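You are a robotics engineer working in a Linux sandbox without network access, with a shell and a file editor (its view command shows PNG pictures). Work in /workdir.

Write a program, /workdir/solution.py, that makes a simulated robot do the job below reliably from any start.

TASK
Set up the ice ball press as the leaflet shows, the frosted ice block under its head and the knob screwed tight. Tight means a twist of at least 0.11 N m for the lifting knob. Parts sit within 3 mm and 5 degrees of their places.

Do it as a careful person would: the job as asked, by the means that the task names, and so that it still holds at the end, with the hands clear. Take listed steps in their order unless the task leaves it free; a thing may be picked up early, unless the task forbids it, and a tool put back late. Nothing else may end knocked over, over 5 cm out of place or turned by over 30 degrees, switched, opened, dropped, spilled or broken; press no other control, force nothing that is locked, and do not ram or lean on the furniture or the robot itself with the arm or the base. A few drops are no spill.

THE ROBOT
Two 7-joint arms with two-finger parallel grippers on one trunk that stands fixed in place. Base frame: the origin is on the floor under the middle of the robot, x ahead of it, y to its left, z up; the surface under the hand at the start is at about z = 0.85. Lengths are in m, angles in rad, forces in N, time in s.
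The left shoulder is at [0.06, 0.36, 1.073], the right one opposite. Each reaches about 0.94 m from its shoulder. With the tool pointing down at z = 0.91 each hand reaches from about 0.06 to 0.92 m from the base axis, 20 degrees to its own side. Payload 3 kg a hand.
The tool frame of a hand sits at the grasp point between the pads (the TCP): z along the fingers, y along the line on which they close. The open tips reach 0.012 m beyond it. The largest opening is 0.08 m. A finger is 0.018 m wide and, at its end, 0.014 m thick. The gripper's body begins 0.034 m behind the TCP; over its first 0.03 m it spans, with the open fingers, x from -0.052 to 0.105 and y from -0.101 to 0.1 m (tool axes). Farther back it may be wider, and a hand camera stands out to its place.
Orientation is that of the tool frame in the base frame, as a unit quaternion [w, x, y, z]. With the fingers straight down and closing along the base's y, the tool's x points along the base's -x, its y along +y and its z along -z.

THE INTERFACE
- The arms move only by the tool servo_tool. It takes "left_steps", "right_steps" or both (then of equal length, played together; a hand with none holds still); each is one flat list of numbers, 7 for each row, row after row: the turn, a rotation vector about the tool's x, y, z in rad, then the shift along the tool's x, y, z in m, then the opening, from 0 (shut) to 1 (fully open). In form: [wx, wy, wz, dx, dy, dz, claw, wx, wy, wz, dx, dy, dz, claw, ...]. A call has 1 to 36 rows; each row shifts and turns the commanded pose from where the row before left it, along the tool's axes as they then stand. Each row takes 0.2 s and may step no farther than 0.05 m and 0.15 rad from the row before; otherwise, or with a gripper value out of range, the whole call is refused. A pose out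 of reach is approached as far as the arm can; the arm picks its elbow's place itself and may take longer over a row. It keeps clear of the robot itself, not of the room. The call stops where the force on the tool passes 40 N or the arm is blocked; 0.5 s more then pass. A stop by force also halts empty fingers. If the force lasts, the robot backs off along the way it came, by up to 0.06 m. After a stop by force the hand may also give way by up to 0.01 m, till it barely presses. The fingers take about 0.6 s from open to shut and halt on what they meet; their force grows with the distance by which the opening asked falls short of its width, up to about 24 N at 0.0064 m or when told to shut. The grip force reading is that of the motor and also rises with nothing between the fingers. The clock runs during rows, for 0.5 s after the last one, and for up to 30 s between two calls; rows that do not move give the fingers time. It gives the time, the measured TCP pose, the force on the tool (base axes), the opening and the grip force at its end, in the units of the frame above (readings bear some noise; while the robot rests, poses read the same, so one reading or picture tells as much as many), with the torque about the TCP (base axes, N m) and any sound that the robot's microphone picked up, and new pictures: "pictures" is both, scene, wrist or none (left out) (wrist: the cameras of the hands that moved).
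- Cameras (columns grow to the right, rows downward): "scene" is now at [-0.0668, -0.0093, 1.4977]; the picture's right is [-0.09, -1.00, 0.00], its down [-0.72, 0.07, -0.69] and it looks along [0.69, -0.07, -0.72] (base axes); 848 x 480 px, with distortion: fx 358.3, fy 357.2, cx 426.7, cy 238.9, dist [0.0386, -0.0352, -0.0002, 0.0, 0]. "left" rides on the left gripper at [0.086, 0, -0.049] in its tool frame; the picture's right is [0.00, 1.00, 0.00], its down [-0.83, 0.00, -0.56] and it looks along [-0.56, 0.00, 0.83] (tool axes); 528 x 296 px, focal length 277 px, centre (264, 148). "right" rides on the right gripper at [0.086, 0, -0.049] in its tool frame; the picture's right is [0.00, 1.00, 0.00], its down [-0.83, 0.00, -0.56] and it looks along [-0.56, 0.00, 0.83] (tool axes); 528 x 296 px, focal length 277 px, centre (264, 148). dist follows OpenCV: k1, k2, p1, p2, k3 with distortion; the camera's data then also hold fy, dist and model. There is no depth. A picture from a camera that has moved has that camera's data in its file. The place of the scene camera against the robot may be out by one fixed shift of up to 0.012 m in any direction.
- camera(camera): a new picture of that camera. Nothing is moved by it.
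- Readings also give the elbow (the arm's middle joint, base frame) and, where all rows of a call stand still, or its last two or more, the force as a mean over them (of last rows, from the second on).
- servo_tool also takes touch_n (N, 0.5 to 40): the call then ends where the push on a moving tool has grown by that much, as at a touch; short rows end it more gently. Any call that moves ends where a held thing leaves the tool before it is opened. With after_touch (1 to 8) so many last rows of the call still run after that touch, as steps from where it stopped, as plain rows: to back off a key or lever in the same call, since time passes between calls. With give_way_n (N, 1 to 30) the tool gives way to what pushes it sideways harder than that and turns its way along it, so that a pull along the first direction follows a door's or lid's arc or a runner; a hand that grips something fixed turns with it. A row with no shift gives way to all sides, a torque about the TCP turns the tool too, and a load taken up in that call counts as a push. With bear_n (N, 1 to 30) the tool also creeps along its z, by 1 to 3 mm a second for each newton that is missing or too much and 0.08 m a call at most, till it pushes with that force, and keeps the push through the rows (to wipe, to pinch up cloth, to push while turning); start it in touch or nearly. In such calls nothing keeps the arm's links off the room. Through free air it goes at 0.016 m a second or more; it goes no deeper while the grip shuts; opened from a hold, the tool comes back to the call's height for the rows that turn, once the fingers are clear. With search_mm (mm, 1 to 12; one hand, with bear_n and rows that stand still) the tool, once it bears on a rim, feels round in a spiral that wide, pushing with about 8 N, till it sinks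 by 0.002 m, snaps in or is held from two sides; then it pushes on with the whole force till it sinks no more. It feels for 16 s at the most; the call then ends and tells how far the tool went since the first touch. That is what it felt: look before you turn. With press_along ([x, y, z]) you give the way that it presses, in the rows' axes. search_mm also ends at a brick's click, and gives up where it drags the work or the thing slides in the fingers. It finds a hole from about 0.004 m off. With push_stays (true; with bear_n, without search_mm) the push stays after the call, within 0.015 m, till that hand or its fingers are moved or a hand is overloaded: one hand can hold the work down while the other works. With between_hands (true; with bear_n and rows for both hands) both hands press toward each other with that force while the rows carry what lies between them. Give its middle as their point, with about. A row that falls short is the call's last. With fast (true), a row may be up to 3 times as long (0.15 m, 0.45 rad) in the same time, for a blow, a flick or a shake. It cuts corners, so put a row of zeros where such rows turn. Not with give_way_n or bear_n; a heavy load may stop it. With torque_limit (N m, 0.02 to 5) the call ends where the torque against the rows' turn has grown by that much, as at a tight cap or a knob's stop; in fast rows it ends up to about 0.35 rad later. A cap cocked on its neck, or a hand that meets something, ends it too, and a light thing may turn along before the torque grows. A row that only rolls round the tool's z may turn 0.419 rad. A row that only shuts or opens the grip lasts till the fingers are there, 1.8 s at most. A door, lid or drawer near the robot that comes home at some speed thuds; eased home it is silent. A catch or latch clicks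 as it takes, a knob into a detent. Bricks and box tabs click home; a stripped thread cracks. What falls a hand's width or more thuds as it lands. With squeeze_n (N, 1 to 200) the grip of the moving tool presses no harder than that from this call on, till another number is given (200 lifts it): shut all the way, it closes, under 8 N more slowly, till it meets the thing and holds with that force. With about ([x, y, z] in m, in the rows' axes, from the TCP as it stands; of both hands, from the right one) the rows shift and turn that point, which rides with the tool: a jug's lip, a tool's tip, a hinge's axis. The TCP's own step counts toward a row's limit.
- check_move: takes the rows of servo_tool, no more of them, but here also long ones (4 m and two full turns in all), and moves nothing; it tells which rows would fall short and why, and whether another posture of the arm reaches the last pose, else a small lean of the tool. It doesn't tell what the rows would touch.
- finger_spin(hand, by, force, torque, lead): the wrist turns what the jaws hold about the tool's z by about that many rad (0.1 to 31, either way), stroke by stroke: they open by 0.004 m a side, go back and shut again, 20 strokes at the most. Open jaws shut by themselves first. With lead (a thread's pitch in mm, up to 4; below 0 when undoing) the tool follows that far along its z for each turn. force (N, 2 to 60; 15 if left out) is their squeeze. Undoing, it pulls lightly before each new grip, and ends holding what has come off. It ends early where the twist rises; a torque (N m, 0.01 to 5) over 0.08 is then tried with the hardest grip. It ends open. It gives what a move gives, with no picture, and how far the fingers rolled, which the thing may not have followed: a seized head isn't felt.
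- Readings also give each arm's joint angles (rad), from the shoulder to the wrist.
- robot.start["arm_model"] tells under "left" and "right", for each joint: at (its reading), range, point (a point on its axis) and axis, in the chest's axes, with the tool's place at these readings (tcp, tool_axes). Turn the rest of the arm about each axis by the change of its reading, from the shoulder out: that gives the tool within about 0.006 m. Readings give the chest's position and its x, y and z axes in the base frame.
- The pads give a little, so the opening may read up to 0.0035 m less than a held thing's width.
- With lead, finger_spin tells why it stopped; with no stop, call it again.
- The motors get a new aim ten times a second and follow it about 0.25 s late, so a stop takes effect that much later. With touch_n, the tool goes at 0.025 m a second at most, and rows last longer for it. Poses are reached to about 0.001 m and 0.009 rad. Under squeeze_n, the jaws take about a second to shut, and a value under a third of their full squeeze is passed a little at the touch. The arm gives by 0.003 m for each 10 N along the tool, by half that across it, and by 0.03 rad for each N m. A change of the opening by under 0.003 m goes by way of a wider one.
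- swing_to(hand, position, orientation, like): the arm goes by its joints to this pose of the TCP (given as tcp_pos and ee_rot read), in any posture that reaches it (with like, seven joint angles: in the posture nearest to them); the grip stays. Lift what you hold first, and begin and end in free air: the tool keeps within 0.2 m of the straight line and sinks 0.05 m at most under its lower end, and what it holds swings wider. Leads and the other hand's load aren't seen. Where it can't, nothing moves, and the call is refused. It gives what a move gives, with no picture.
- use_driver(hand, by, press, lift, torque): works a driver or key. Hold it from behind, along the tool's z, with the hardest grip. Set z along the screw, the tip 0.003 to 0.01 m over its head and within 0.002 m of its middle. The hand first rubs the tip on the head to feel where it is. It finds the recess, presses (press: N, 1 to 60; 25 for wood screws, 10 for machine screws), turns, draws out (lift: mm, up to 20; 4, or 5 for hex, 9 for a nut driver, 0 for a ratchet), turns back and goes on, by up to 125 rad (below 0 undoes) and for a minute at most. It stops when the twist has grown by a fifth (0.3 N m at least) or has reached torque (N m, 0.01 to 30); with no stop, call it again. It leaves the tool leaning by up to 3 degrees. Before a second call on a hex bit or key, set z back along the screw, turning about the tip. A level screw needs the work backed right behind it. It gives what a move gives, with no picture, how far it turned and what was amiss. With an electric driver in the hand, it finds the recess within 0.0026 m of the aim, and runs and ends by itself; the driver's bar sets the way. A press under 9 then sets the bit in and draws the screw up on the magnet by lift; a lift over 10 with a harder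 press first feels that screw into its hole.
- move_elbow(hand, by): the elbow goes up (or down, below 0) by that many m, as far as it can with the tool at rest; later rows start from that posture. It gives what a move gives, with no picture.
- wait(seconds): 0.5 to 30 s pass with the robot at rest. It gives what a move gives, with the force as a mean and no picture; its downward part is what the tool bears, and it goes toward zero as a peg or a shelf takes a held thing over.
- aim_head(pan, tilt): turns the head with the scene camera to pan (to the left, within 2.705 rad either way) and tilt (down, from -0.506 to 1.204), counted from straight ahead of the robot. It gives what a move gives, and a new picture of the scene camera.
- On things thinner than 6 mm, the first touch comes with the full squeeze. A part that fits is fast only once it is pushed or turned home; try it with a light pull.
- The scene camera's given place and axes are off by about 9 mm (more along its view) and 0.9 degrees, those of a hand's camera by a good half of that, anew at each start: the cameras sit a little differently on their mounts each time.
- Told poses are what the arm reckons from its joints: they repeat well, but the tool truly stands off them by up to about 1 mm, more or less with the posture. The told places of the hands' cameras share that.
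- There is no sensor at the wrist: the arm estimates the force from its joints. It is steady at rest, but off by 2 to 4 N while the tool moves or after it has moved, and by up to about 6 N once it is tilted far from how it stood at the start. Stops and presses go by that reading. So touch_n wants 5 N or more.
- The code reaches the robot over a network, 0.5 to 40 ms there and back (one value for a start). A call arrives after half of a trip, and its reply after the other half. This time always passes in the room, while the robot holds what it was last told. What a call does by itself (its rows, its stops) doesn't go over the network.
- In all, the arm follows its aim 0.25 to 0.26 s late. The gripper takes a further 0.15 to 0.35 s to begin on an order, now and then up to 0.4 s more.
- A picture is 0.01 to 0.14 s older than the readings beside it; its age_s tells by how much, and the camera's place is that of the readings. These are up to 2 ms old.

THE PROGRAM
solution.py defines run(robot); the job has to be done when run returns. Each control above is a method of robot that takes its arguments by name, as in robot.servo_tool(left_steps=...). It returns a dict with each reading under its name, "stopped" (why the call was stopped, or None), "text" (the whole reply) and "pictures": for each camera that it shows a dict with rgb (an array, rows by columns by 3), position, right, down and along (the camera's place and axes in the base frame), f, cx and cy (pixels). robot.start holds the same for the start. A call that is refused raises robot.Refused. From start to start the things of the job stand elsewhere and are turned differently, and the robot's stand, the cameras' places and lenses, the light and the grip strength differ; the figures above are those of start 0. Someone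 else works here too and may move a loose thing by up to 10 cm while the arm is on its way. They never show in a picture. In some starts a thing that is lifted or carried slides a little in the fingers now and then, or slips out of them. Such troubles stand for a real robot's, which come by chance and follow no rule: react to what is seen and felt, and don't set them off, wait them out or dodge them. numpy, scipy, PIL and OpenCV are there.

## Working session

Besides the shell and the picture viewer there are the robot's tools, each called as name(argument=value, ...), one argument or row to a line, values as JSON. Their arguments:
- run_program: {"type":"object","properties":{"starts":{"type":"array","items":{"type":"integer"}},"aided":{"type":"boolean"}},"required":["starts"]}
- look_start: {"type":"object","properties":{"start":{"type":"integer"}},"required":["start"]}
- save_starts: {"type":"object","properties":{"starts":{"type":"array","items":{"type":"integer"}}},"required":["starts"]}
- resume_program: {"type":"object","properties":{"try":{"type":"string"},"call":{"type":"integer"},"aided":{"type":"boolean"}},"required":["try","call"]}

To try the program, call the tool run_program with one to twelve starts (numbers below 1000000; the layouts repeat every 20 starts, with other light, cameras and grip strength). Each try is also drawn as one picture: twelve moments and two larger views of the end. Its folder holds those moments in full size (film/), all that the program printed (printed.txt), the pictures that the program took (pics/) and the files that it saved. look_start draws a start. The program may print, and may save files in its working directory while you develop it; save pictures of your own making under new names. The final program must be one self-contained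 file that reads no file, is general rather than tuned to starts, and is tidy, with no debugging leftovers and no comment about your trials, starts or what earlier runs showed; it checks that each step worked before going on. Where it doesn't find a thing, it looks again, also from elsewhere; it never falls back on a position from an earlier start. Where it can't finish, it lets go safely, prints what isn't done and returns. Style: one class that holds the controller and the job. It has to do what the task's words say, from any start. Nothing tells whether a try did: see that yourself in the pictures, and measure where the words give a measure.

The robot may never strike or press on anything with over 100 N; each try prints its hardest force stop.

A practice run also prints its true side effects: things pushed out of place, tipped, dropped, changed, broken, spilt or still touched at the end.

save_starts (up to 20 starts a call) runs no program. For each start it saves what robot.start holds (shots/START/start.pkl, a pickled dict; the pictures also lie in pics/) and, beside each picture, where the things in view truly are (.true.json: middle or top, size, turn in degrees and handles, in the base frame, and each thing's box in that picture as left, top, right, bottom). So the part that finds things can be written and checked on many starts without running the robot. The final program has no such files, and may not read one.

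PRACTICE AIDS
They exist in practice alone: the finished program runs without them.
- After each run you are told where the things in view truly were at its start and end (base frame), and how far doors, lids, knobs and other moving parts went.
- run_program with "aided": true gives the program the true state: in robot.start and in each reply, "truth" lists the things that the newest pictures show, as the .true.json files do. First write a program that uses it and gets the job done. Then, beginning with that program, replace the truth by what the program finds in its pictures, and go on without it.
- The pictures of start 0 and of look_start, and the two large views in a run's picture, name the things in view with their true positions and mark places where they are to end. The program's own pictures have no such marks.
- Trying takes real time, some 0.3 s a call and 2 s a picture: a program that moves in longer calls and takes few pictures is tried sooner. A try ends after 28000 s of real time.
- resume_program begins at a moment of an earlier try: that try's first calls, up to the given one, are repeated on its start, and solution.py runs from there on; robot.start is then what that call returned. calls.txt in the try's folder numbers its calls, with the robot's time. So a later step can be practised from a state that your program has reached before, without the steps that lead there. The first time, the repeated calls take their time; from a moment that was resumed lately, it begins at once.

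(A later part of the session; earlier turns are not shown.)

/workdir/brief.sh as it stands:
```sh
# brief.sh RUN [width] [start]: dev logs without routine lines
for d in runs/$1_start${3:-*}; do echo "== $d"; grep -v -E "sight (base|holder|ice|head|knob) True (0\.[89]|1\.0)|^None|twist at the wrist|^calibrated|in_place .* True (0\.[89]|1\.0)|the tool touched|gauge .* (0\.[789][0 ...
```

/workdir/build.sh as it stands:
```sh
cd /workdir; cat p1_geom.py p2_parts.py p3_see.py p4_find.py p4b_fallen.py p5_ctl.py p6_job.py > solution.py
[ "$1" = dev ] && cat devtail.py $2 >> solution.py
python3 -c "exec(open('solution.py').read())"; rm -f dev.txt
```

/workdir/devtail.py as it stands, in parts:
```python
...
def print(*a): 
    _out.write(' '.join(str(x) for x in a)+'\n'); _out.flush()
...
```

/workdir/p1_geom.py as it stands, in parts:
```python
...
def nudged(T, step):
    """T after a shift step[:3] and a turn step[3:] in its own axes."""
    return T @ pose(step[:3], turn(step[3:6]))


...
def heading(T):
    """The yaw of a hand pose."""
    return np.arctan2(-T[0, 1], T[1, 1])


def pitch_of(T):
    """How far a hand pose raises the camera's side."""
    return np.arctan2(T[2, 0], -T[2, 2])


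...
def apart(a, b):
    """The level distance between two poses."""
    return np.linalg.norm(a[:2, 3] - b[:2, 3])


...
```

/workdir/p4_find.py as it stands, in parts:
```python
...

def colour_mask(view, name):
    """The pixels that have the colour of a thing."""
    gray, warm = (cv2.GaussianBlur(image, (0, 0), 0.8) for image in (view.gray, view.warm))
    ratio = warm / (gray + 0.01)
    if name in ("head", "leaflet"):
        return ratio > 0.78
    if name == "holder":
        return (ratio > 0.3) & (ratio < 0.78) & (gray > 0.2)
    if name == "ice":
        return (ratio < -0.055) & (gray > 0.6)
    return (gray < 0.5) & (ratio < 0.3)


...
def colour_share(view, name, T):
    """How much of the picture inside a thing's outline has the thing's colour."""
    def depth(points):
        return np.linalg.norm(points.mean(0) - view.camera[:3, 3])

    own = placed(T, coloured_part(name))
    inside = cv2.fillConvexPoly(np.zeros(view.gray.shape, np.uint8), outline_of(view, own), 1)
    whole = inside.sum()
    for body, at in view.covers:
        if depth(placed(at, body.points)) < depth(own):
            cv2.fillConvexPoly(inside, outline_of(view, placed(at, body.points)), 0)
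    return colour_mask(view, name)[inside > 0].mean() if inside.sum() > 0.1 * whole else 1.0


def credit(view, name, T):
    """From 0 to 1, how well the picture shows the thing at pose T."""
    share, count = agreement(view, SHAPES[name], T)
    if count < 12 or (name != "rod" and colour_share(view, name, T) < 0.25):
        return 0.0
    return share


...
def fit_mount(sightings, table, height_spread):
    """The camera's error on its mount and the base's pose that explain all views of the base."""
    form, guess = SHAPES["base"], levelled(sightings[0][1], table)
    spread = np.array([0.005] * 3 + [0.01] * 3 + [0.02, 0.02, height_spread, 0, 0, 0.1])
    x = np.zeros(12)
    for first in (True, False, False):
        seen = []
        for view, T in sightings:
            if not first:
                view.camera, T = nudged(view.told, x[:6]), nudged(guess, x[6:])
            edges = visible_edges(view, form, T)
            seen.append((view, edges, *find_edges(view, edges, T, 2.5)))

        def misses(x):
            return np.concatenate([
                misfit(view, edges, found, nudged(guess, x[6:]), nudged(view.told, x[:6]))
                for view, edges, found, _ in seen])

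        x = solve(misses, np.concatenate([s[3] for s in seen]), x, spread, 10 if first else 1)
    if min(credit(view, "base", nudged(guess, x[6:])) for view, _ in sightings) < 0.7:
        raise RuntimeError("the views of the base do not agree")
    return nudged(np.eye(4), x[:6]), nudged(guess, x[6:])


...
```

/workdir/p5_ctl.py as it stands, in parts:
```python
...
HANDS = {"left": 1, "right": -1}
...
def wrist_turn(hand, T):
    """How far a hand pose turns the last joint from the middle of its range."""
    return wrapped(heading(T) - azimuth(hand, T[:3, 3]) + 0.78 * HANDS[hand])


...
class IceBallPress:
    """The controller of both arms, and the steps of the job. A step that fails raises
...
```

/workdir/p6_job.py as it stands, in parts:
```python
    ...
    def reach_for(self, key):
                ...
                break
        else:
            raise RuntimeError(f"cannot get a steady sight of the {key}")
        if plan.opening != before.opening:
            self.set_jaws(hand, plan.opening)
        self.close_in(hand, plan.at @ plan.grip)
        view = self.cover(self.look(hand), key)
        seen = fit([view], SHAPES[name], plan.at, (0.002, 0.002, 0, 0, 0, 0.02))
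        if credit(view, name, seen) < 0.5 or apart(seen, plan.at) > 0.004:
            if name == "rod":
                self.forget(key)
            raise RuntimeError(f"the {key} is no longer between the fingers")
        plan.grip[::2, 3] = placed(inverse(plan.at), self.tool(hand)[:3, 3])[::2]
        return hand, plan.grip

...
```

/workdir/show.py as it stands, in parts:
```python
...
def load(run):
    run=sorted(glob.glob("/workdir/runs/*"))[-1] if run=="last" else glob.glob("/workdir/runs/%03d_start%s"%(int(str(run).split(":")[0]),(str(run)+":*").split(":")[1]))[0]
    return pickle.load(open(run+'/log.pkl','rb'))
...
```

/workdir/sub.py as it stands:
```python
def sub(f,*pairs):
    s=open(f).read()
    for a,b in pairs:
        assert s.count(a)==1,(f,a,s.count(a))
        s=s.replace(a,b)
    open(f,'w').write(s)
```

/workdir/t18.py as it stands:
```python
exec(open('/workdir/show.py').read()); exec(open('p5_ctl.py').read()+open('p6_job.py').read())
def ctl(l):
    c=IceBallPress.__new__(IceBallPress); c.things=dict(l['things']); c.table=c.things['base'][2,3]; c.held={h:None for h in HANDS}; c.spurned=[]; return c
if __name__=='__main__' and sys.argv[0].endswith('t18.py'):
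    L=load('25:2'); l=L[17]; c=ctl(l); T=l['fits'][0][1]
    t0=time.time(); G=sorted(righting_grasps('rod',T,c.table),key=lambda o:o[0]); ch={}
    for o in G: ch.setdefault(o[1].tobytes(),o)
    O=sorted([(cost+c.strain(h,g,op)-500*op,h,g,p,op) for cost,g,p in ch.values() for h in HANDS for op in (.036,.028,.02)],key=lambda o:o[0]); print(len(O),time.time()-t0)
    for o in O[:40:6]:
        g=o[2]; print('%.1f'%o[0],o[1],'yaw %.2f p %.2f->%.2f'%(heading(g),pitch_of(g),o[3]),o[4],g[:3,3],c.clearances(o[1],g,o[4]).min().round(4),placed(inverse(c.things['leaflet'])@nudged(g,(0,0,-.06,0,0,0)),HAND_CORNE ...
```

View /workdir/v/a.png

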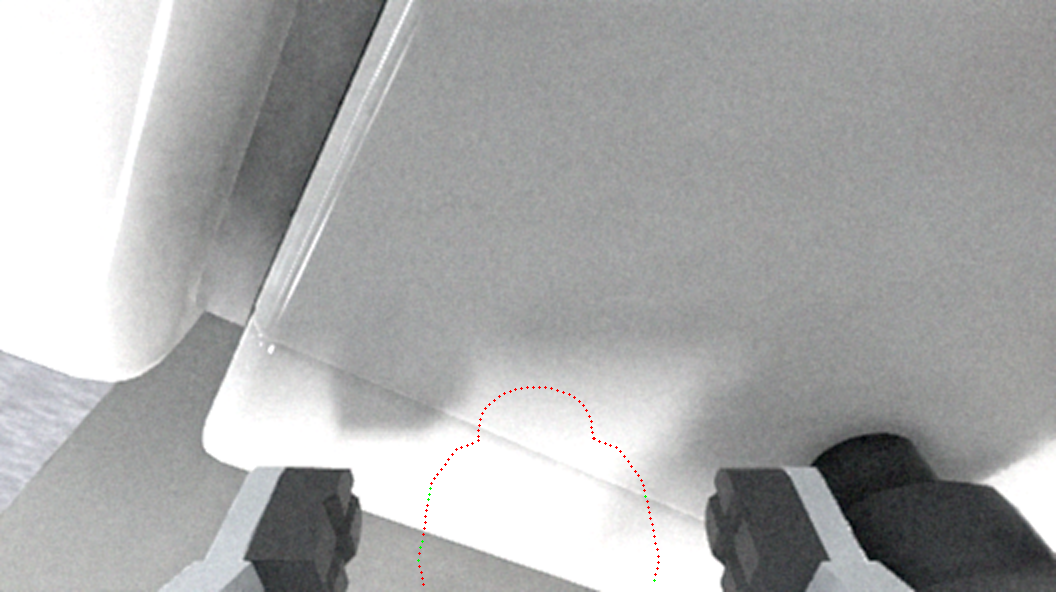

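```bash
cd /workdir && python3 - <<'E'
from sub import sub
sub('p4_find.py',
('def colour_mask(view, name):','def colour_mask(view, name, dark=0.5):'),
('    return (gray < 0.5) & (ratio < 0.3)','    return (gray < dark) & (ratio < 0.3)'),
('''"""How much of the picture inside a thing's outline has the thing's colour."""''','''"""How much of the picture inside a thing's outline has the thing's colour, allowing for glare."""'''),
('return colour_mask(view, name)[inside > 0].mean()','return colour_mask(view, name, 0.75)[inside > 0].mean()'),
('if min(credit(view, "base", nudged(guess, x[6:])) for view, _ in sightings) < 0.7:','if sorted(credit(view, "base", nudged(guess, x[6:])) for view, _ in sightings)[1] < 0.7:'))
sub('p6_job.py',
('apart(seen, plan.at) > 0.004:\n            if name == "rod":','apart(seen, plan.at) > (0.008 if name == "rod" else 0.004):\n            if name == "rod":'))
E
cat p4b_fallen.py; sh build.sh dev
```

```text
# ---------------------------------------------------------------- finding parts that have fallen

def grain_of(view, distance):
    """Which way the lines of a picture run (as doubled angles), and where it glints or is as blue
    as steel, which a shadow is not. The edges of known things are left out."""
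    down, right = np.gradient(cv2.GaussianBlur(view.gray, (0, 0), 0.7))
    unknown = np.ones(view.gray.shape, np.float32)
    for body, T in view.covers:
        points, heights = placed(T, body.points), body.points[:, 2]
        if T is view.tool or body is SHAPES["leaflet"].solids[0]:
            cv2.fillConvexPoly(unknown, outline_of(view, points), 0)
        for part in (points, points[heights > heights.mean()], points[heights < heights.mean()]):
            cv2.polylines(unknown, [outline_of(view, part)], True, 0, 7)
    blur = 0.7 * ROD_RADIUS * view.focal[0] / distance
    slope = right + 1j * down
    slope *= unknown * np.abs(slope) / (np.abs(slope) ** 2 + (2 * FAINT) ** 2)

    def spread(field):
        return cv2.GaussianBlur(field.real, (0, 0), blur) + 1j * cv2.GaussianBlur(field.imag, (0, 0), blur)

    def doubled(field):
        return field ** 2 / (np.abs(field) + 1e-9)

    # A lone edge, whose slopes all point one way, cancels out.
    grain = spread(doubled(slope)) - doubled(spread(slope))
    tint = cv2.GaussianBlur(np.clip(128 - 800 * view.warm / (view.gray + 0.05), 0, 255), (0, 0), 1.2)
    bluer = np.clip((tint - cv2.medianBlur(tint.astype(np.uint8), 2 * int(5 * blur) + 1)) / 25, 0, 1)
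    glint = cv2.morphologyEx(view.gray, cv2.MORPH_TOPHAT, np.ones((int(blur) + 3,) * 2))
    steel = unknown * (bluer + np.clip(5 * glint - 0.15, 0, 1))
    steel = cv2.GaussianBlur(steel, (0, 0), blur) - cv2.GaussianBlur(steel, (0, 0), 3 * blur)
    return [field.astype(np.float32) for field in (grain.real, grain.imag, steel)]


def streak_scores(view, grain, middles, axis):
    """How much a picture looks like a rod along the axis through each of the middles."""
    stations = np.r_[-0.075, -0.065, np.linspace(-0.05, 0.05, 11), 0.065, 0.075]
    pixels = project(view, middles[:, None] + stations[:, None] * axis)
    angle = 2 * np.arctan2(*(pixels[:, -1] - pixels[:, 0]).T[::-1])[:, None]
    lined = -sample(grain[0], pixels) * np.cos(angle) - sample(grain[1], pixels) * np.sin(angle)
    lined = 0.5 * lined + sample(grain[2], pixels)
    lined *= np.all((pixels > 0) & (pixels < view.size - 1), axis=2)
    beyond = np.maximum(lined[:, :2].mean(1), lined[:, -2:].mean(1))
    return lined[:, 2:-2].mean(1) - np.maximum(beyond, 0)


def rod_matches(views, middles, directions):
    """For each middle, the best score of a rod there and its axis, out of some (yaw, slope)."""
    grains = [grain_of(view, np.linalg.norm(middles.mean(0) - view.camera[:3, 3])) for view in views]
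    axes = np.array([turn((0, 0, yaw)) @ turn((0, -slope, 0))[:, 0] for yaw, slope in directions])
    scores = np.array([np.mean([streak_scores(view, grain, middles, axis)
                                for view, grain in zip(views, grains)], axis=0) for axis in axes])
    return scores.max(0), axes[scores.argmax(0)]


def along_axis(middle, axis, name):
    """A pose of a round part with this middle and axis; its y is level."""
    across = np.cross(UP, axis) if abs(axis[2]) < 0.999 else np.array([0.0, 1.0, 0.0])
    across /= np.linalg.norm(across)
    return pose(middle, np.c_[np.cross(across, axis), across, axis]) @ pose(-MIDDLES[name])


def lattice(*lines):
    return np.stack(np.meshgrid(*lines), axis=-1).reshape(-1, len(lines))


def on_top(view, points):
    """Points of the table, each raised onto the known thing that stands there."""
    points = points.copy()
    for body, T in view.covers:
        if T is not view.tool and body is not SHAPES["leaflet"].solids[0]:
            local = placed(inverse(T), points)
            local[:, 2] = body.points[:, 2].mean()
            under = (local @ body.planes[:, :3].T + body.planes[:, 3]).max(1) < 0
            points[under, 2] = np.maximum(points[under, 2], placed(T, body.points)[:, 2].max())
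    return points


def rod_suspects(views, surface, leaflet):
    """Rough poses of a lost rod: standing, where two overviews agree, or lying, as any shows it."""
    feet = placed(surface, lattice(np.arange(-0.27, 0.27, 0.003), np.arange(-0.31, 0.06, 0.003), [0.0]))
    feet = on_top(views[0], feet[placed(inverse(leaflet), feet)[:, 1] < 0.01])
    scores = np.sort([rod_matches([view], feet + MIDDLES["rod"], [(0, np.pi / 2)])[0] for view in views], axis=0)
    scores = scores[-2:].min(0)
    found = [(scores.max() + 0.25, pose(feet[scores.argmax()]))] if scores.max() > 0.14 else []
    middles = feet + 0.006 * UP
    for view in views[-2:]:
        scores, axes = rod_matches([view], middles, lattice(np.arange(0, np.pi, 0.06), [0.0]))
        best = scores.argmax()
        if scores[best] > 0.25:
            found.append((scores[best], along_axis(middles[best], axes[best], "rod")))
    return found


def part_suspects(views, name, surface, leaflet):
    """Rough poses of a lost part, at patches of its colour that have about its size."""
    found = []
    for view in views[-2:]:
        for pixel, area in patches(view, name):
            T = pose(on_level(view, pixel, surface[2, 3] + 0.022) - MIDDLES[name])
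            share = area / (cv2.contourArea(outline_of(view, placed(T, coloured_part(name)))) + 1)
            if 0.25 < share < 2.5 and before_leaflet(view, leaflet, T):
                found.append((-abs(np.log(share)), T))
    return [(score + sum(apart(T, other) < 0.025 for _, other in found), T) for score, T in found]


def suspects(views, name, surface, leaflet):
    """Where overviews may show a lost part, the likeliest places first."""
    found = rod_suspects(views, surface, leaflet) if name == "rod" else part_suspects(views, name, surface, leaflet)
    return [T for _, T in sorted(found, key=lambda pair: -pair[0])[:4]]


def patches(view, name):
    """The middles and areas of the patches with a part's colour, but for known things like it."""
    mask = colour_mask(view, name).astype(np.uint8)
    for body, T in view.covers:
        if T is view.tool or body is SHAPES["leaflet"].solids[0] or (
                name == "knob" and body is SHAPES["base"].solids[0]):
            cv2.fillConvexPoly(mask, outline_of(view, placed(T, body.points)), 0)
    mask = cv2.morphologyEx(mask, cv2.MORPH_OPEN, np.ones((5, 5)))
    _, _, stats, centres = cv2.connectedComponentsWithStats(mask)
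    return list(zip(centres[1:], stats[1:, cv2.CC_STAT_AREA]))


def resolve_rod(views, guess, table):
    """The pose of a standing, lying or leaning rod from views on both sides of it, or None."""
    if tilt_of(guess) < 0.1:
        line = np.arange(-0.016, 0.0161, 0.001)
        T = best_match(views, SHAPES["rod"], [guess], lattice(line, line, [0.0]), 1.0)
        T = fit(views, SHAPES["rod"], T, (0.003, 0.003, 0, 0, 0, 0), (3, 2.5))
        credits = [credit(view, "rod", T) for view in views]
        if min(credits) < 0.5 or np.mean(credits) < GOOD:
            return None
        return pose(on_top(views[0], levelled(T, table)[None, :3, 3])[0])
    middle, axis = placed(guess, MIDDLES["rod"]), guess[:3, 2]
    for step, count, swing in ((0.003, 8, 0.07), (0.001, 4, 0.02)):
        yaw, slope = np.arctan2(axis[1], axis[0]), np.arcsin(axis[2])
        line = step * np.arange(-count, count + 1)
        middles = middle + lattice(line, line, line)
        middles = middles[middles[:, 2] > table + ROD_RADIUS - 0.002]
        scores, axes = rod_matches(views, middles, lattice(
            yaw + swing * np.arange(-3, 4), slope + swing * np.arange(-count, count + 1)))
        middle, axis = middles[scores.argmax()], axes[scores.argmax()]
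    middles = middle * (1, 1, 0) + lattice(*[np.arange(-0.008, 0.0081, 0.001)] * 2, [table + ROD_RADIUS])
    flat, axes = rod_matches(views, middles, lattice(yaw + swing * np.arange(-5, 6), [0.0]))
    if flat.max() > 0.9 * scores.max():
        middle, axis = middles[flat.argmax()], axes[flat.argmax()]
    return along_axis(middle, axis, "rod") if scores.max() > 0.33 else None


def resolve_part(views, name, guess):
    """The pose of a part that may have come to rest on any side, from two views, or None."""
    rays = []
    for view in views:
        expected = project(view, placed(guess, MIDDLES[name]))
        near = [(area / (40 + np.linalg.norm(pixel - expected)) ** 2, *pixel)
                for pixel, area in patches(view, name)]
        if not near:
            return None
        ray = on_level(view, max(near)[1:], 0.0) - view.camera[:3, 3]
        rays.append((np.eye(3) - np.outer(ray, ray) / (ray @ ray), view.camera[:3, 3]))
    middle = np.linalg.solve(sum(P for P, _ in rays), sum(P @ eye for P, eye in rays))
    quarter = np.pi / 2
    sides = {"ice": [(0, 0, 0), (quarter, 0, 0)],
             "knob": [(0, 0, 0), (quarter, 0, 0), (np.pi, 0, 0)],
             "head": [(0, 0, 0), (quarter, 0, 0), (0, quarter, 0), (np.pi, 0, 0)]}[name]
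    form, pivot = SHAPES[name], pose(MIDDLES[name])
    line = np.arange(-0.009, 0.0091, 0.0015)
    best = (0.0, None)
    for side in sides:
        starts = [pose(middle, turn((0, 0, yaw)) @ turn(side)) @ inverse(pivot)
                  for yaw in np.arange(0, 2 * np.pi, np.pi / 12)]
        for first in range(0, 24, 4):
            T = best_match(views, form, starts[first:first + 4], lattice(line, line, line[2:-2:2]), 2.0)
            T = fit(views, form, T, (0.01,) * 3 + (0.15,) * 3, (10, 6, 4, 2.5, 2.5), pivot)
            score = np.mean([credit(view, name, T) for view in views]) + 0.03 * (tilt_of(T) < 0.1)
            if score > best[0]:
                best = (score, T)
    return best[1] if best[0] > GOOD else None
```

run_program(
  starts=[30,31,32,40,41,42],
  aided=true,
)

```text
start 30: the program ran to its end; ended at 494 s after 215 calls; force stops 0; side effects: none; picture: runs/035_start30/film.png
truly, at the start (base frame, m): ice press base middle [0.65, 0.071, 0.878], turned -6.0 degrees; guide rod middle [0.58, 0.294, 0.913], turned -94.0 degrees; guide rod middle [0.64, 0.29, 0.913], turned -94.0 degrees; frosted ice block middle [0.592, -0.134, 0.872], turned 75.0 degrees; press head middle [0.71, -0.093, 0.876], turned 0.0 degrees; lifting knob middle [0.581, -0.048, 0.865], turned 75.0 degrees; rod holder middle [0.61, 0.292, 0.865], turned -94.0 degrees; mug middle [0.548, -0.35, 0.957], turned -120.0 degrees; kettle lid middle [0.809, -0.415, 1.125], turned to -0.0 degrees (shut 0.0, open 82.0)
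truly, at the end (base frame, m): ice press base middle [0.65, 0.07, 0.878], turned -6.0 degrees; guide rod middle [0.614, 0.074, 0.937], turned -175.0 degrees; guide rod middle [0.686, 0.067, 0.937], turned -175.0 degrees; frosted ice block middle [0.649, 0.07, 0.925], turned 41.0 degrees; press head middle [0.65, 0.07, 0.97], turned -6.0 degrees; lifting knob middle [0.65, 0.07, 1.001], turned 97.0 degrees; mug middle [0.548, -0.35, 0.957], turned -120.0 degrees
truly, parts that move: kettle lid turns from 0 (shut) to 82 (open) degrees: -0 at the start, -0 to -0 on the way, -0 at the end; kettle switch turns from 0 (shut) to 14 (open) degrees: 0 at the start, 0 to 0 on the way, 0 at the end

start 31: the program ran to its end; ended at 479 s after 242 calls; force stops 0; side effects: none; picture: runs/035_start31/film.png
truly, at the start (base frame, m): ice press base middle [0.488, -0.034, 0.878], turned -77.0 degrees; guide rod middle [0.526, 0.152, 0.913], turned -83.0 degrees; guide rod middle [0.586, 0.159, 0.913], turned -83.0 degrees; frosted ice block middle [0.409, 0.134, 0.872], turned -153.0 degrees; press head middle [0.547, -0.241, 0.876], turned -147.0 degrees; lifting knob middle [0.424, -0.208, 0.865], turned 127.0 degrees; kettle lid middle [0.659, -0.565, 1.125], turned to -0.0 degrees (shut 0.0, open 82.0); mug middle [0.398, -0.5, 0.957], turned -120.0 degrees; kettle middle [0.658, -0.593, 1.024], turned -90.0 degrees; kettle base middle [0.658, -0.562, 0.921], turned -90.0 degrees; leaflet middle [0.731, -0.104, 0.983], turned -87.0 degrees; rod holder middle [0.556, 0.155, 0.865], turned -83.0 degrees; kettle switch middle [0.561, -0.617, 0.948], turned to 0.0 degrees (shut 0.0, open 14.0)
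truly, at the end (base frame, m): ice press base middle [0.488, -0.034, 0.878], turned -77.0 degrees; guide rod middle [0.496, -0.069, 0.937], turned -43.0 degrees; guide rod middle [0.481, 0.001, 0.937], turned -44.0 degrees; frosted ice block middle [0.488, -0.035, 0.925], turned 145.0 degrees; press head middle [0.489, -0.035, 0.97], turned -79.0 degrees; lifting knob middle [0.489, -0.035, 1.001], turned 118.0 degrees; mug middle [0.398, -0.5, 0.957], turned -120.0 degrees; kettle lid middle [0.659, -0.565, 1.125], turned to -0.0 degrees (shut 0.0, open 82.0)
truly, parts that move: kettle lid turns from 0 (shut) to 82 (open) degrees: -0 at the start, -0 to -0 on the way, -0 at the end; kettle switch turns from 0 (shut) to 14 (open) degrees: 0 at the start, 0 to 0 on the way, 0 at the end; under counter fridge door turns from 0 (shut) to 112 (open) degrees: 0 at the start, 0 to 0 on the way, 0 at the end

start 32: the program ran to its end; ended at 437 s after 205 calls; force stops 0; side effects: none; picture: runs/035_start32/film.png
truly, at the start (base frame, m): ice press base middle [0.581, 0.027, 0.878], turned -137.0 degrees; guide rod middle [0.557, 0.199, 0.913], turned -101.0 degrees; guide rod middle [0.616, 0.187, 0.913], turned -101.0 degrees; frosted ice block middle [0.423, 0.182, 0.872], turned 169.0 degrees; press head middle [0.609, -0.185, 0.876], turned 41.0 degrees; lifting knob middle [0.485, -0.223, 0.865], turned -179.0 degrees; rod holder middle [0.587, 0.193, 0.865], turned -101.0 degrees; kettle lid middle [0.709, -0.515, 1.125], turned to -0.0 degrees (shut 0.0, open 82.0); mug middle [0.448, -0.45, 0.957], turned -120.0 degrees; leaflet middle [0.799, -0.02, 0.983], turned -90.0 degrees; kettle middle [0.708, -0.543, 1.024],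 turned -90.0 degrees; kettle base middle [0.708, -0.512, 0.921], turned -90.0 degrees; kettle switch middle [0.612, -0.567, 0.948], turned to 0.0 degrees (shut 0.0, open 14.0)
truly, at the end (base frame, m): ice press base middle [0.581, 0.027, 0.878], turned -137.0 degrees; guide rod middle [0.608, 0.051, 0.937], turned -138.0 degrees; guide rod middle [0.555, 0.003, 0.937], turned -135.0 degrees; frosted ice block middle [0.581, 0.026, 0.925], turned -132.0 degrees; press head middle [0.582, 0.027, 0.97], turned 42.0 degrees; lifting knob middle [0.582, 0.027, 1.001], turned 177.0 degrees; mug middle [0.448, -0.45, 0.957], turned -120.0 degrees
truly, parts that move: kettle lid turns from 0 (shut) to 82 (open) degrees: -0 at the start, -0 to -0 on the way, -0 at the end; kettle switch turns from 0 (shut) to 14 (open) degrees: 0 at the start, 0 to 0 on the way, 0 at the end

start 40: the program ran to its end; ended at 468 s after 221 calls; force stops 0; side effects: none; picture: runs/035_start40/film.png
truly, at the start (base frame, m): ice press base middle [0.567, -0.059, 0.878], turned -78.0 degrees; guide rod middle [0.563, 0.139, 0.913], turned -77.0 degrees; guide rod middle [0.621, 0.152, 0.913], turned -77.0 degrees; frosted ice block middle [0.447, 0.078, 0.872], turned -124.0 degrees; press head middle [0.629, -0.23, 0.876], turned -89.0 degrees; lifting knob middle [0.495, -0.196, 0.865], turned 86.0 degrees; kettle lid middle [0.709, -0.565, 1.125], turned to -0.0 degrees (shut 0.0, open 82.0); mug middle [0.448, -0.5, 0.957], turned -120.0 degrees; kettle middle [0.708, -0.593, 1.024], turned -90.0 degrees; kettle base middle [0.708, -0.562, 0.921], turned -90.0 degrees; kettle switch middle [0.612, -0.617, 0.948], turned to 0.0 degrees (shut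 0.0, open 14.0); rod holder middle [0.592, 0.146, 0.865], turned -77.0 degrees; leaflet middle [0.792, -0.068, 0.983], turned -86.0 degrees
truly, at the end (base frame, m): ice press base middle [0.567, -0.059, 0.878], turned -78.0 degrees; guide rod middle [0.574, -0.094, 0.937], turned -45.0 degrees; guide rod middle [0.559, -0.023, 0.937], turned -45.0 degrees; frosted ice block middle [0.566, -0.058, 0.925], turned 176.0 degrees; press head middle [0.567, -0.059, 0.97], turned -77.0 degrees; lifting knob middle [0.567, -0.059, 1.001], turned 59.0 degrees; mug middle [0.448, -0.5, 0.957], turned -120.0 degrees
truly, parts that move: kettle lid turns from 0 (shut) to 82 (open) degrees: -0 at the start, -0 to -0 on the way, -0 at the end; kettle switch turns from 0 (shut) to 14 (open) degrees: 0 at the start, 0 to 0 on the way, 0 at the end

start 41: the program ran to its end; ended at 971 s after 551 calls; force stops 0; side effects: none; picture: runs/035_start41/film.png
truly, at the start (base frame, m): ice press base middle [0.602, 0.11, 0.878], turned 1.0 degrees; guide rod middle [0.527, 0.243, 0.913], turned -87.0 degrees; guide rod middle [0.587, 0.247, 0.913], turned -87.0 degrees; frosted ice block middle [0.62, -0.052, 0.872], turned 125.0 degrees; press head middle [0.616, -0.181, 0.876], turned -31.0 degrees; lifting knob middle [0.503, -0.03, 0.865], turned 33.0 degrees; mug middle [0.498, -0.4, 0.957], turned -120.0 degrees; rod holder middle [0.557, 0.245, 0.865], turned -87.0 degrees; kettle lid middle [0.759, -0.465, 1.125], turned to -0.0 degrees (shut 0.0, open 82.0); kettle middle [0.758, -0.493, 1.024], turned -90.0 degrees; kettle switch middle [0.661, -0.517, 0.948], turned to 0.0 degrees (shut 0.0, open 14.0); kettle base middle [0.758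, -0.462, 0.921], turned -90.0 degrees; leaflet middle [0.849, 0.03, 0.983], turned -90.0 degrees
truly, at the end (base frame, m): ice press base middle [0.602, 0.11, 0.878], turned 1.0 degrees; guide rod middle [0.566, 0.109, 0.937], turned -167.0 degrees; guide rod middle [0.638, 0.111, 0.937], turned 147.0 degrees; frosted ice block middle [0.601, 0.111, 0.925], turned 110.0 degrees; press head middle [0.602, 0.11, 0.97], turned 0.0 degrees; lifting knob middle [0.602, 0.11, 1.001], turned 107.0 degrees; mug middle [0.498, -0.4, 0.957], turned -120.0 degrees; rod holder middle [0.557, 0.245, 0.865], turned -86.0 degrees
truly, parts that move: kettle lid turns from 0 (shut) to 82 (open) degrees: -0 at the start, -0 to -0 on the way, -0 at the end; kettle switch turns from 0 (shut) to 14 (open) degrees: 0 at the start, 0 to 0 on the way, 0 at the end; under counter fridge door turns from 0 (shut) to 112 (open) degrees: 0 at the start, 0 to 0 on the way, 0 at the end

start 42: the program ran to its end; ended at 430 s after 193 calls; force stops 0; side effects: none; picture: runs/035_start42/film.png
truly, at the start (base frame, m): ice press base middle [0.571, 0.09, 0.878], turned 29.0 degrees; guide rod middle [0.54, 0.243, 0.913], turned -99.0 degrees; guide rod middle [0.6, 0.233, 0.913], turned -99.0 degrees; frosted ice block middle [0.416, 0.144, 0.872], turned -65.0 degrees; press head middle [0.575, -0.081, 0.876], turned -103.0 degrees; lifting knob middle [0.46, -0.118, 0.865], turned -74.0 degrees; kettle lid middle [0.709, -0.465, 1.125], turned to -0.0 degrees (shut 0.0, open 82.0); rod holder middle [0.57, 0.238, 0.865], turned -99.0 degrees; kettle middle [0.708, -0.493, 1.024], turned -90.0 degrees; leaflet middle [0.792, -0.012, 0.983], turned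 -90.0 degrees; mug middle [0.448, -0.4, 0.957], turned -120.0 degrees; kettle base middle [0.708, -0.462, 0.921], turned -90.0 degrees; kettle switch middle [0.612, -0.517, 0.948], turned to 0.0 degrees (shut 0.0, open 14.0)
truly, at the end (base frame, m): ice press base middle [0.571, 0.09, 0.878], turned 29.0 degrees; guide rod middle [0.603, 0.107, 0.937], turned -140.0 degrees; guide rod middle [0.54, 0.072, 0.937], turned -140.0 degrees; frosted ice block middle [0.572, 0.089, 0.925], turned -22.0 degrees; press head middle [0.571, 0.089, 0.97], turned -152.0 degrees; lifting knob middle [0.571, 0.089, 1.001], turned 13.0 degrees; mug middle [0.448, -0.4, 0.957], turned -120.0 degrees; kettle switch middle [0.612, -0.517, 0.948], turned to 0.0 degrees (shut 0.0, open 14.0); kettle lid middle [0.709, -0.465, 1.125], turned to -0.0 degrees (shut 0.0, open 82.0)
truly, parts that move: kettle lid turns from 0 (shut) to 82 (open) degrees: -0 at the start, -0 to -0 on the way, -0 at the end; kettle switch turns from 0 (shut) to 14 (open) degrees: 0 at the start, 0 to 0 on the way, 0 at the end
```

```bash
cd /workdir; sh brief.sh 035 190 '*' 60 | grep -v -E "height -?0\.[0-9]$|sight leaflet True"
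```

```text
== runs/035_start30
#26 r gauge head 0.63 err [0.1, -0.1, -0.9] 0.7 tilt 0.4/0 true in tool [-0.0, -0.2, 6.9] tilt 0
head height -1.0
knob height 7.5
  [178 finger_spin t=427.9] ['stopped: the grip shut on nothing']
Trouble: the knob is not tight yet
The press is set up and the knob is tight.
== runs/035_start31
#20 in_place rod 2 True 0.74
#29 r gauge head 0.59 err [-0.4, 0.2, -0.4] -0.8 tilt 0.0/1 true in tool [0.1, -0.1, 7.0] tilt 1
Trouble: the knob is no longer between the fingers
#34 in_place knob False 0.00
knob height 7.7
The press is set up and the knob is tight.
== runs/035_start32
knob height 7.4
The press is set up and the knob is tight.
== runs/035_start40
knob height 7.6
The press is set up and the knob is tight.
== runs/035_start41
  [92 servo_tool t=124.9] ['stopped in row 17 (left hand): the held thing left the tool; the commanded pose is now the measured one']
Trouble: the rod 2 slipped out of the fingers
#25 examine rod guess [532.5, 113.7, 866.8] -> False truth [([0.565, 0.109, 0.937], 0), ([0.621, 0.154, 0.917], 0)]
#27 examine rod guess [454.7, -6.5, 855.3] -> False truth [([0.565, 0.109, 0.937], 0), ([0.621, 0.154, 0.917], 0)]
  [154 swing_to t=206.4] ['[-1.1  0.5  2.1  2.1 -0.9  1.3 -1.6]->[ 0.5 -0.6  0.   2.3  0.   1.4  0.5]']
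  [170 swing_to t=242.1] ['[-1.  -1.1  0.7  2.4  0.6  1.7 -0.6]->[ 0.1 -0.8  0.   2.5  0.   1.4  0.1]']
#31 examine rod guess [625.4, 158.8, 915.8] -> err [0.5, 0.6, -1.2] 0.0 tilt 0.0/0 truth [([0.565, 0.109, 0.937], 0), ([0.621, 0.154, 0.917], 0)]
#32 l sight rod 2 True 0.91 err [1.0, 0.6, -1.2] 0.0 tilt 0.0/0
  [197 servo_tool t=277.0] ['stopped in row 3 (left hand): the held thing left the tool; the commanded pose is now the measured one']
Trouble: the rod 2 slipped out of the fingers
#41 examine rod guess [592.4, 158.8, 866.8] -> False truth [([0.565, 0.109, 0.937], 0), ([0.621, 0.156, 0.917], 0)]
#43 examine rod guess [454.7, -9.5, 855.3] -> False truth [([0.565, 0.109, 0.937], 0), ([0.621, 0.156, 0.917], 0)]
  [273 servo_tool t=400.9] ['the left forearm leant on something, up to 22 N', 'stopped in row 5 (left hand): the arm was blocked; the commanded pose is now the measured one']
Trouble: the left hand did not get through (stopped in row 5 (left hand): the arm was blocked; the commanded pose is now the measured one)
  [277 swing_to t=408.7] ['[-2.3  0.9  2.6  2.4 -0.4  1.5  0.4]->[ 0.2 -0.6  0.3  2.3  0.1  1.4  0.4]']
#53 examine rod guess [592.4, 155.8, 866.8] -> False truth [([0.565, 0.109, 0.937], 0), ([0.621, 0.156, 0.917], 0)]
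#55 examine rod guess [454.7, -0.5, 855.3] -> False truth [([0.565, 0.109, 0.937], 0), ([0.621, 0.156, 0.917], 0)]
#59 examine rod guess [622.4, 158.8, 915.8] -> err [0.0, 0.1, -1.2] 0.0 tilt 0.0/0 truth [([0.565, 0.109, 0.937], 0), ([0.621, 0.156, 0.917], 0)]
#60 l sight rod 2 True 0.95 err [0.6, 0.1, -1.2] 0.0 tilt 0.0/0
  [435 servo_tool t=638.9] ['stopped in row 7 (right hand): the held thing left the tool; the commanded pose is now the measured one']
Trouble: the head slipped out of the fingers
#72 in_place head False 0.00
#77 examine head guess [624.3, -171.5, 871.3] -> err [0.2, -0.5, -0.4] 0.3 tilt 0.4/0 truth [([0.62, -0.174, 0.876], 0)]
  [478 swing_to t=704.0] ['[-0.8 -1.   0.6  2.5  0.5  1.6 -0.4]->[ 0.1 -0.8 -0.   2.5 -0.   1.4  0.1]']
knob height 7.5
The press is set up and the knob is tight.
== runs/035_start42
#26 r gauge head 0.68 err [0.4, 0.4, -0.7] -0.3 tilt 0.4/1 true in tool [0.7, -0.2, 6.7] tilt 1
knob height 7.8
The press is set up and the knob is tight.
```

```bash
cd /workdir && cat > t25.py <<'E'
exec(open('/workdir/t18.py').read())
L=load('35:41')
for i,l in enumerate(L):
    if l['hand']=='scene' or not 16<=i<=62: continue
    h=l['hand']; T=l['tool']; j=l['read'][h+'_joint angles']
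    print(i,h[0],'yaw %.1f pitch %.1f wt %.1f'%(heading(T),pitch_of(T),wrist_turn(h,T)),T[:3,3].round(2),np.round(j,1),'elbow',np.round(l['read'][h+'_elbow'],2),l['tag'])
E
python3 t25.py; grep -A8 "^knob height" runs/035_start30/dev.txt | cut -c1-150;  grep -B3 "^knob height" runs/035_start30/dev.txt | cut -c1-150
```

```text
16 l yaw -0.2 pitch 0.0 wt 0.8 [0.59 0.25 0.99] [-0.1  0.1  0.3  2.2 -0.   0.9  0. ] elbow [0.16 0.34 1.38]  sight holder
17 l yaw -0.2 pitch 0.0 wt 0.8 [0.59 0.25 0.95] [-0.1  0.1  0.3  2.2 -0.1  0.8  0.1] elbow [0.18 0.35 1.38] 
18 l yaw -1.1 pitch 0.0 wt 0.0 [0.58 0.15 1.06] [-0.   0.1  0.4  2.  -0.   1.1 -0.7] elbow [0.16 0.33 1.38]  sight base
19 l yaw -1.1 pitch -0.0 wt -0.2 [0.54 0.28 1.06] [-0.1 -0.2  0.3  2.3  0.1  1.  -1. ] elbow [0.08 0.34 1.4 ]  sight holder
20 l yaw -1.1 pitch -0.0 wt 0.0 [0.58 0.15 1.06] [ 0.   0.1  0.4  2.  -0.   1.1 -0.7] elbow [0.16 0.33 1.38]  sight base
21 r yaw 0.3 pitch -0.1 wt -0.8 [ 0.7  -0.12  1.08] [-0.1  0.4  0.6  1.6 -0.2  1.1  0.2] elbow [ 0.25 -0.34  1.34]  sight leaflet
22 l yaw -0.3 pitch 0.2 wt 0.9 [0.58 0.14 1.09] [-0.1  0.2  0.5  1.8 -0.1  1.4  0.2] elbow [0.2  0.33 1.37] 
23 l yaw 0.2 pitch 0.2 wt 1.6 [0.54 0.02 1.09] [0.1 0.2 0.6 1.8 0.  1.3 0.8] elbow [0.2  0.31 1.37] 
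24 l yaw -0.2 pitch 0.0 wt 1.1 [0.51 0.12 0.99] [-0.   0.   0.5  2.3  0.   0.9  0.3] elbow [0.13 0.32 1.39]  examine
25 l yaw -0.2 pitch 0.7 wt 1.0 [0.59 0.1  0.98] [ 0.1  0.7  0.5  1.3 -0.1  1.9  0.4] elbow [0.32 0.3  1.26]  examine
26 r yaw 0.2 pitch 0.0 wt -1.4 [ 0.43 -0.01  0.98] [-0.4  0.   1.1  2.3 -0.   0.9  0.6] elbow [ 0.13 -0.31  1.39]  examine
27 r yaw 2.9 pitch 0.4 wt 1.4 [ 0.44 -0.    0.98] [-0.8  0.3  1.7  2.4 -1.   0.8 -1.4] elbow [ 0.18 -0.37  1.38]  examine
28 l yaw -0.2 pitch 0.2 wt 1.2 [0.54 0.04 1.09] [-0.1  0.2  0.8  1.8 -0.1  1.4  0.5] elbow [0.2  0.32 1.36] 
29 l yaw 2.8 pitch 0.2 wt -2.3 [0.68 0.1  1.09] [-0.6  0.6  1.2  1.7 -0.7  1.1 -2.7] elbow [0.27 0.4  1.32] 
30 l yaw -0.2 pitch 0.1 wt 0.9 [0.6  0.16 1.04] [ 0.1  0.1  0.2  2.  -0.   1.1  0.1] elbow [0.18 0.33 1.38]  examine
31 l yaw -1.3 pitch 0.1 wt -0.3 [0.62 0.18 1.04] [ 0.1  0.2  0.3  1.9 -0.1  1.1 -1. ] elbow [0.19 0.33 1.37]  examine
32 l yaw -0.0 pitch 0.0 wt 1.1 [0.62 0.15 0.99] [ 0.2  0.2  0.2  2.  -0.   0.9  0.4] elbow [0.2  0.32 1.36]  sight rod 2
33 l yaw -0.1 pitch 0.0 wt 1.0 [0.62 0.15 0.96] [ 0.2  0.3  0.2  2.  -0.1  0.9  0.3] elbow [0.22 0.31 1.35] 
34 l yaw -1.1 pitch -0.0 wt 0.0 [0.58 0.15 1.06] [ 0.2  0.1  0.2  2.  -0.   1.1 -0.8] elbow [0.15 0.33 1.38]  sight base
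35 l yaw -1.1 pitch -0.0 wt -0.2 [0.54 0.28 1.06] [ 0.  -0.2  0.1  2.3  0.   1.  -1. ] elbow [0.08 0.35 1.4 ]  sight holder
36 l yaw -1.1 pitch 0.0 wt 0.0 [0.58 0.15 1.06] [ 0.2  0.1  0.2  2.  -0.   1.1 -0.7] elbow [0.15 0.33 1.38]  sight base
37 r yaw 0.3 pitch -0.1 wt -0.8 [ 0.7  -0.12  1.08] [ 0.4  0.4 -0.1  1.6  0.   1.1  0. ] elbow [ 0.23 -0.29  1.34]  sight leaflet
38 l yaw -0.3 pitch 0.2 wt 0.8 [0.57 0.17 1.09] [ 0.   0.1  0.3  1.9 -0.   1.4  0.1] elbow [0.17 0.33 1.38] 
39 l yaw 0.2 pitch 0.2 wt 1.6 [0.54 0.02 1.09] [0.2 0.2 0.4 1.7 0.1 1.3 0.8] elbow [0.19 0.3  1.37] 
40 l yaw -1.4 pitch 0.1 wt -0.3 [0.59 0.18 0.99] [-0.   0.1  0.4  2.1 -0.1  0.9 -1. ] elbow [0.18 0.33 1.38]  examine
41 l yaw -1.4 pitch 0.7 wt -0.2 [0.6  0.1  1.04] [ 0.3  0.5  0.4  1.4 -0.6  1.8 -0.6] elbow [0.26 0.26 1.31]  examine
42 r yaw 0.2 pitch 0.1 wt -1.4 [ 0.43 -0.01  0.98] [0.5 0.  0.2 2.3 0.  0.9 0.6] elbow [ 0.12 -0.3   1.39]  examine
43 r yaw 2.9 pitch 0.4 wt 1.4 [ 0.44 -0.    0.98] [ 0.5 -0.   0.3  2.4 -0.6  0.6 -1.6] elbow [ 0.11 -0.3   1.39]  examine
44 l yaw -0.2 pitch 0.2 wt 1.2 [0.54 0.04 1.09] [-0.2  0.3  0.8  1.7 -0.1  1.4  0.5] elbow [0.2  0.32 1.36] 
45 l yaw 2.8 pitch 0.2 wt -2.4 [0.67 0.14 1.09] [-0.7  0.5  1.3  1.8 -0.6  1.  -2.8] elbow [0.24 0.42 1.34] 
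46 l yaw -1.1 pitch -0.0 wt 0.0 [0.58 0.15 1.06] [ 0.4  0.1  0.   2.  -0.   1.1 -0.8] elbow [0.15 0.32 1.38]  sight base
47 l yaw -1.1 pitch -0.0 wt -0.2 [0.54 0.28 1.06] [ 0.2 -0.2 -0.1  2.3 -0.   1.  -0.9] elbow [0.09 0.36 1.4 ]  sight holder
48 l yaw -1.1 pitch 0.0 wt 0.0 [0.58 0.15 1.06] [ 0.3  0.1  0.   2.  -0.   1.1 -0.8] elbow [0.15 0.32 1.38]  sight base
49 r yaw 0.3 pitch -0.1 wt -0.8 [ 0.7  -0.12  1.08] [ 0.1  0.4  0.3  1.6 -0.1  1.1  0.1] elbow [ 0.24 -0.32  1.34]  sight leaflet
50 l yaw -0.3 pitch 0.2 wt 0.8 [0.57 0.17 1.09] [ 0.2  0.1  0.1  1.9 -0.   1.4  0.1] elbow [0.17 0.32 1.38] 
51 l yaw 0.2 pitch 0.2 wt 1.6 [0.54 0.02 1.09] [0.4 0.2 0.2 1.7 0.1 1.3 0.8] elbow [0.19 0.29 1.37] 
52 l yaw -1.3 pitch 0.1 wt -0.2 [0.59 0.18 0.99] [ 0.2  0.1  0.2  2.1 -0.1  0.9 -0.9] elbow [0.18 0.33 1.38]  examine
53 l yaw -1.3 pitch 0.7 wt -0.1 [0.61 0.1  1.01] [ 0.4  0.6  0.2  1.4 -0.5  1.7 -0.6] elbow [0.26 0.24 1.3 ]  examine
54 r yaw 0.2 pitch 0.1 wt -1.4 [ 0.43 -0.    0.98] [-0.   0.   0.8  2.3  0.   0.9  0.6] elbow [ 0.13 -0.3   1.39]  examine
55 r yaw 2.9 pitch 0.4 wt 1.4 [0.44 0.   0.98] [-0.  -0.   0.8  2.4 -0.6  0.6 -1.7] elbow [ 0.11 -0.3   1.39]  examine
56 l yaw -0.2 pitch 0.2 wt 1.2 [0.54 0.04 1.09] [ 0.1  0.2  0.5  1.8 -0.   1.4  0.4] elbow [0.19 0.31 1.37] 
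57 l yaw 2.8 pitch 0.2 wt -2.4 [0.67 0.14 1.09] [-0.4  0.3  0.8  1.8 -0.3  0.9 -3. ] elbow [0.21 0.36 1.36] 
58 l yaw -0.3 pitch 0.0 wt 0.9 [0.6  0.16 1.04] [-0.1  0.1  0.4  2.  -0.1  1.1  0.1] elbow [0.18 0.33 1.38]  examine
59 l yaw -1.4 pitch 0.0 wt -0.3 [0.62 0.18 1.04] [-0.1  0.2  0.5  2.  -0.1  1.1 -1. ] elbow [0.19 0.34 1.37]  examine
60 l yaw -0.0 pitch -0.0 wt 1.1 [0.62 0.16 1.  ] [-0.1  0.2  0.4  2.  -0.1  0.9  0.4] elbow [0.21 0.33 1.36]  sight rod 2
61 l yaw -0.1 pitch -0.0 wt 1.0 [0.62 0.16 0.96] [-0.1  0.3  0.4  2.  -0.2  0.9  0.4] elbow [0.23 0.34 1.35] 
62 l yaw -1.5 pitch -0.0 wt -0.4 [0.64 0.11 1.03] [-0.1  0.3  0.6  1.8 -0.2  1.1 -1. ] elbow [0.23 0.34 1.35]  sight base gauge rod 2
knob height 7.5
  [178 finger_spin t=427.9] ['stopped: the grip shut on nothing']
#31 in_place head True 1.00
#31 in_place knob True 0.96
Trouble: the knob is not tight yet
#32 l sight base True 0.97 err [-0.3, 0.3, -0.0] 0.3 tilt 0.0/0
#32 in_place head True 0.93
#32 in_place knob True 1.00
#33 l sight knob True 0.89 err [0.1, -1.0, 0.1] -5.4 tilt 0.1/0
#28 r sight knob True 1.00 err [0.3, -0.3, -0.0] -13.8 tilt 0.0/0
#30 r sight head True 0.98 err [0.1, 0.5, 0.4] 0.1 tilt 0.5/0
#30 r gauge knob 0.75 err [0.5, 1.2, -0.3] -12.7 tilt 2.5/2 true in tool [0.1, 0.2, 17.4] tilt 2
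knob height 7.5
```

```bash
cd /workdir && python3 - <<'E'
exec(open('show.py').read())
L=load('35:41'); print([(i,L[i]['call']) for i in (27,29,45)])
E
cat > hook_el.py <<'E'

def run(robot):
    c=IceBallPress(robot)
    for h in HANDS:
      for k in range(2):
        print(h,c.reading[h+'_joint angles'],c.reading[h+'_elbow'],c.reading[h+'_tcp_pos'],c.reading['time'])
        try:
            c.reading=robot.move_elbow(hand=h,by=0.1); print([x for x in c.reading['text'].split('\n') if not x.startswith(('left_','right_','chest','head'))])
        except robot.Refused as e: print('refused',e)
      print(h,c.reading[h+'_joint angles'],c.reading[h+'_elbow'],c.reading[h+'_tcp_pos'])
E
sh build.sh dev hook_el.py
```

```text
[(27, 152), (29, 167), (45, 271)]
```

resume_program(
  try="035_start41",
  call=151,
  aided=true,
)

```text
start 41: the program ran to its end; ended at 203 s after 4 calls; force stops 0; side effects: none; picture: runs/036_start41/film.png
truly, at the start (base frame, m): ice press base middle [0.602, 0.11, 0.878], turned 1.0 degrees; guide rod middle [0.527, 0.243, 0.913], turned -87.0 degrees; guide rod middle [0.587, 0.247, 0.913], turned -87.0 degrees; frosted ice block middle [0.62, -0.052, 0.872], turned 125.0 degrees; press head middle [0.616, -0.181, 0.876], turned -31.0 degrees; lifting knob middle [0.503, -0.03, 0.865], turned 33.0 degrees; mug middle [0.498, -0.4, 0.957], turned -120.0 degrees; rod holder middle [0.557, 0.245, 0.865], turned -87.0 degrees; kettle lid middle [0.759, -0.465, 1.125], turned to -0.0 degrees (shut 0.0, open 82.0); kettle middle [0.758, -0.493, 1.024], turned -90.0 degrees; kettle switch middle [0.661, -0.517, 0.948], turned to 0.0 degrees (shut 0.0, open 14.0); kettle base middle [0.758, -0.462, 0.921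], turned -90.0 degrees; leaflet middle [0.849, 0.03, 0.983], turned -90.0 degrees
truly, at the end (base frame, m): ice press base middle [0.602, 0.11, 0.878], turned 1.0 degrees; guide rod middle [0.565, 0.109, 0.937], turned -165.0 degrees; guide rod middle [0.621, 0.154, 0.917], turned -142.0 degrees; frosted ice block middle [0.62, -0.052, 0.872], turned 125.0 degrees; press head middle [0.616, -0.181, 0.876], turned -31.0 degrees; lifting knob middle [0.503, -0.03, 0.865], turned 33.0 degrees; rod holder middle [0.557, 0.245, 0.865], turned -86.0 degrees; mug middle [0.498, -0.4, 0.957], turned -120.0 degrees; leaflet middle [0.849, 0.03, 0.983], turned -90.0 degrees
truly, parts that move: kettle lid turns from 0 (shut) to 82 (open) degrees: -0 at the start, -0 to -0 on the way, -0 at the end; kettle switch turns from 0 (shut) to 14 (open) degrees: 0 at the start, 0 to 0 on the way, 0 at the end
```

```bash
cd /workdir && cat runs/036_start41/dev.txt | cut -c1-330
```

```text
left [-0.218, -1.11, 0.14, 2.576, 0.122, 1.669, -0.152] [-0.1779, 0.295, 1.287] [0.2803, 0.3521, 1.1993] 199.1
['time: 199.9', 'left hand out of reach, approached as far as the arm can: row 1']
left [-0.218, -1.11, 0.14, 2.576, 0.122, 1.669, -0.152] [-0.1779, 0.295, 1.287] [0.2803, 0.3521, 1.1993] 199.9
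['time: 200.7', 'left hand out of reach, approached as far as the arm can: row 1']
left [-0.218, -1.11, 0.14, 2.576, 0.122, 1.669, -0.152] [-0.1779, 0.295, 1.287] [0.2803, 0.3521, 1.1993]
right [-0.812, 0.304, 1.665, 2.37, -0.958, 0.831, -1.407] [0.1801, -0.3669, 1.3769] [0.4364, -0.0036, 0.9827] 200.7
['time: 201.6', 'right hand out of reach, approached as far as the arm can: row 1']
right [-0.859, 0.213, 1.698, 2.381, -0.866, 0.766, -1.463] [0.1588, -0.3491, 1.384] [0.4364, -0.0036, 0.9827] 201.6
['time: 202.6', 'right hand out of reach, approached as far as the arm can: row 1']
right [-1.028, 0.101, 1.852, 2.396, -0.733, 0.689, -1.546] [0.1329, -0.3271, 1.3898] [0.4364, -0.0033, 0.9826]
```

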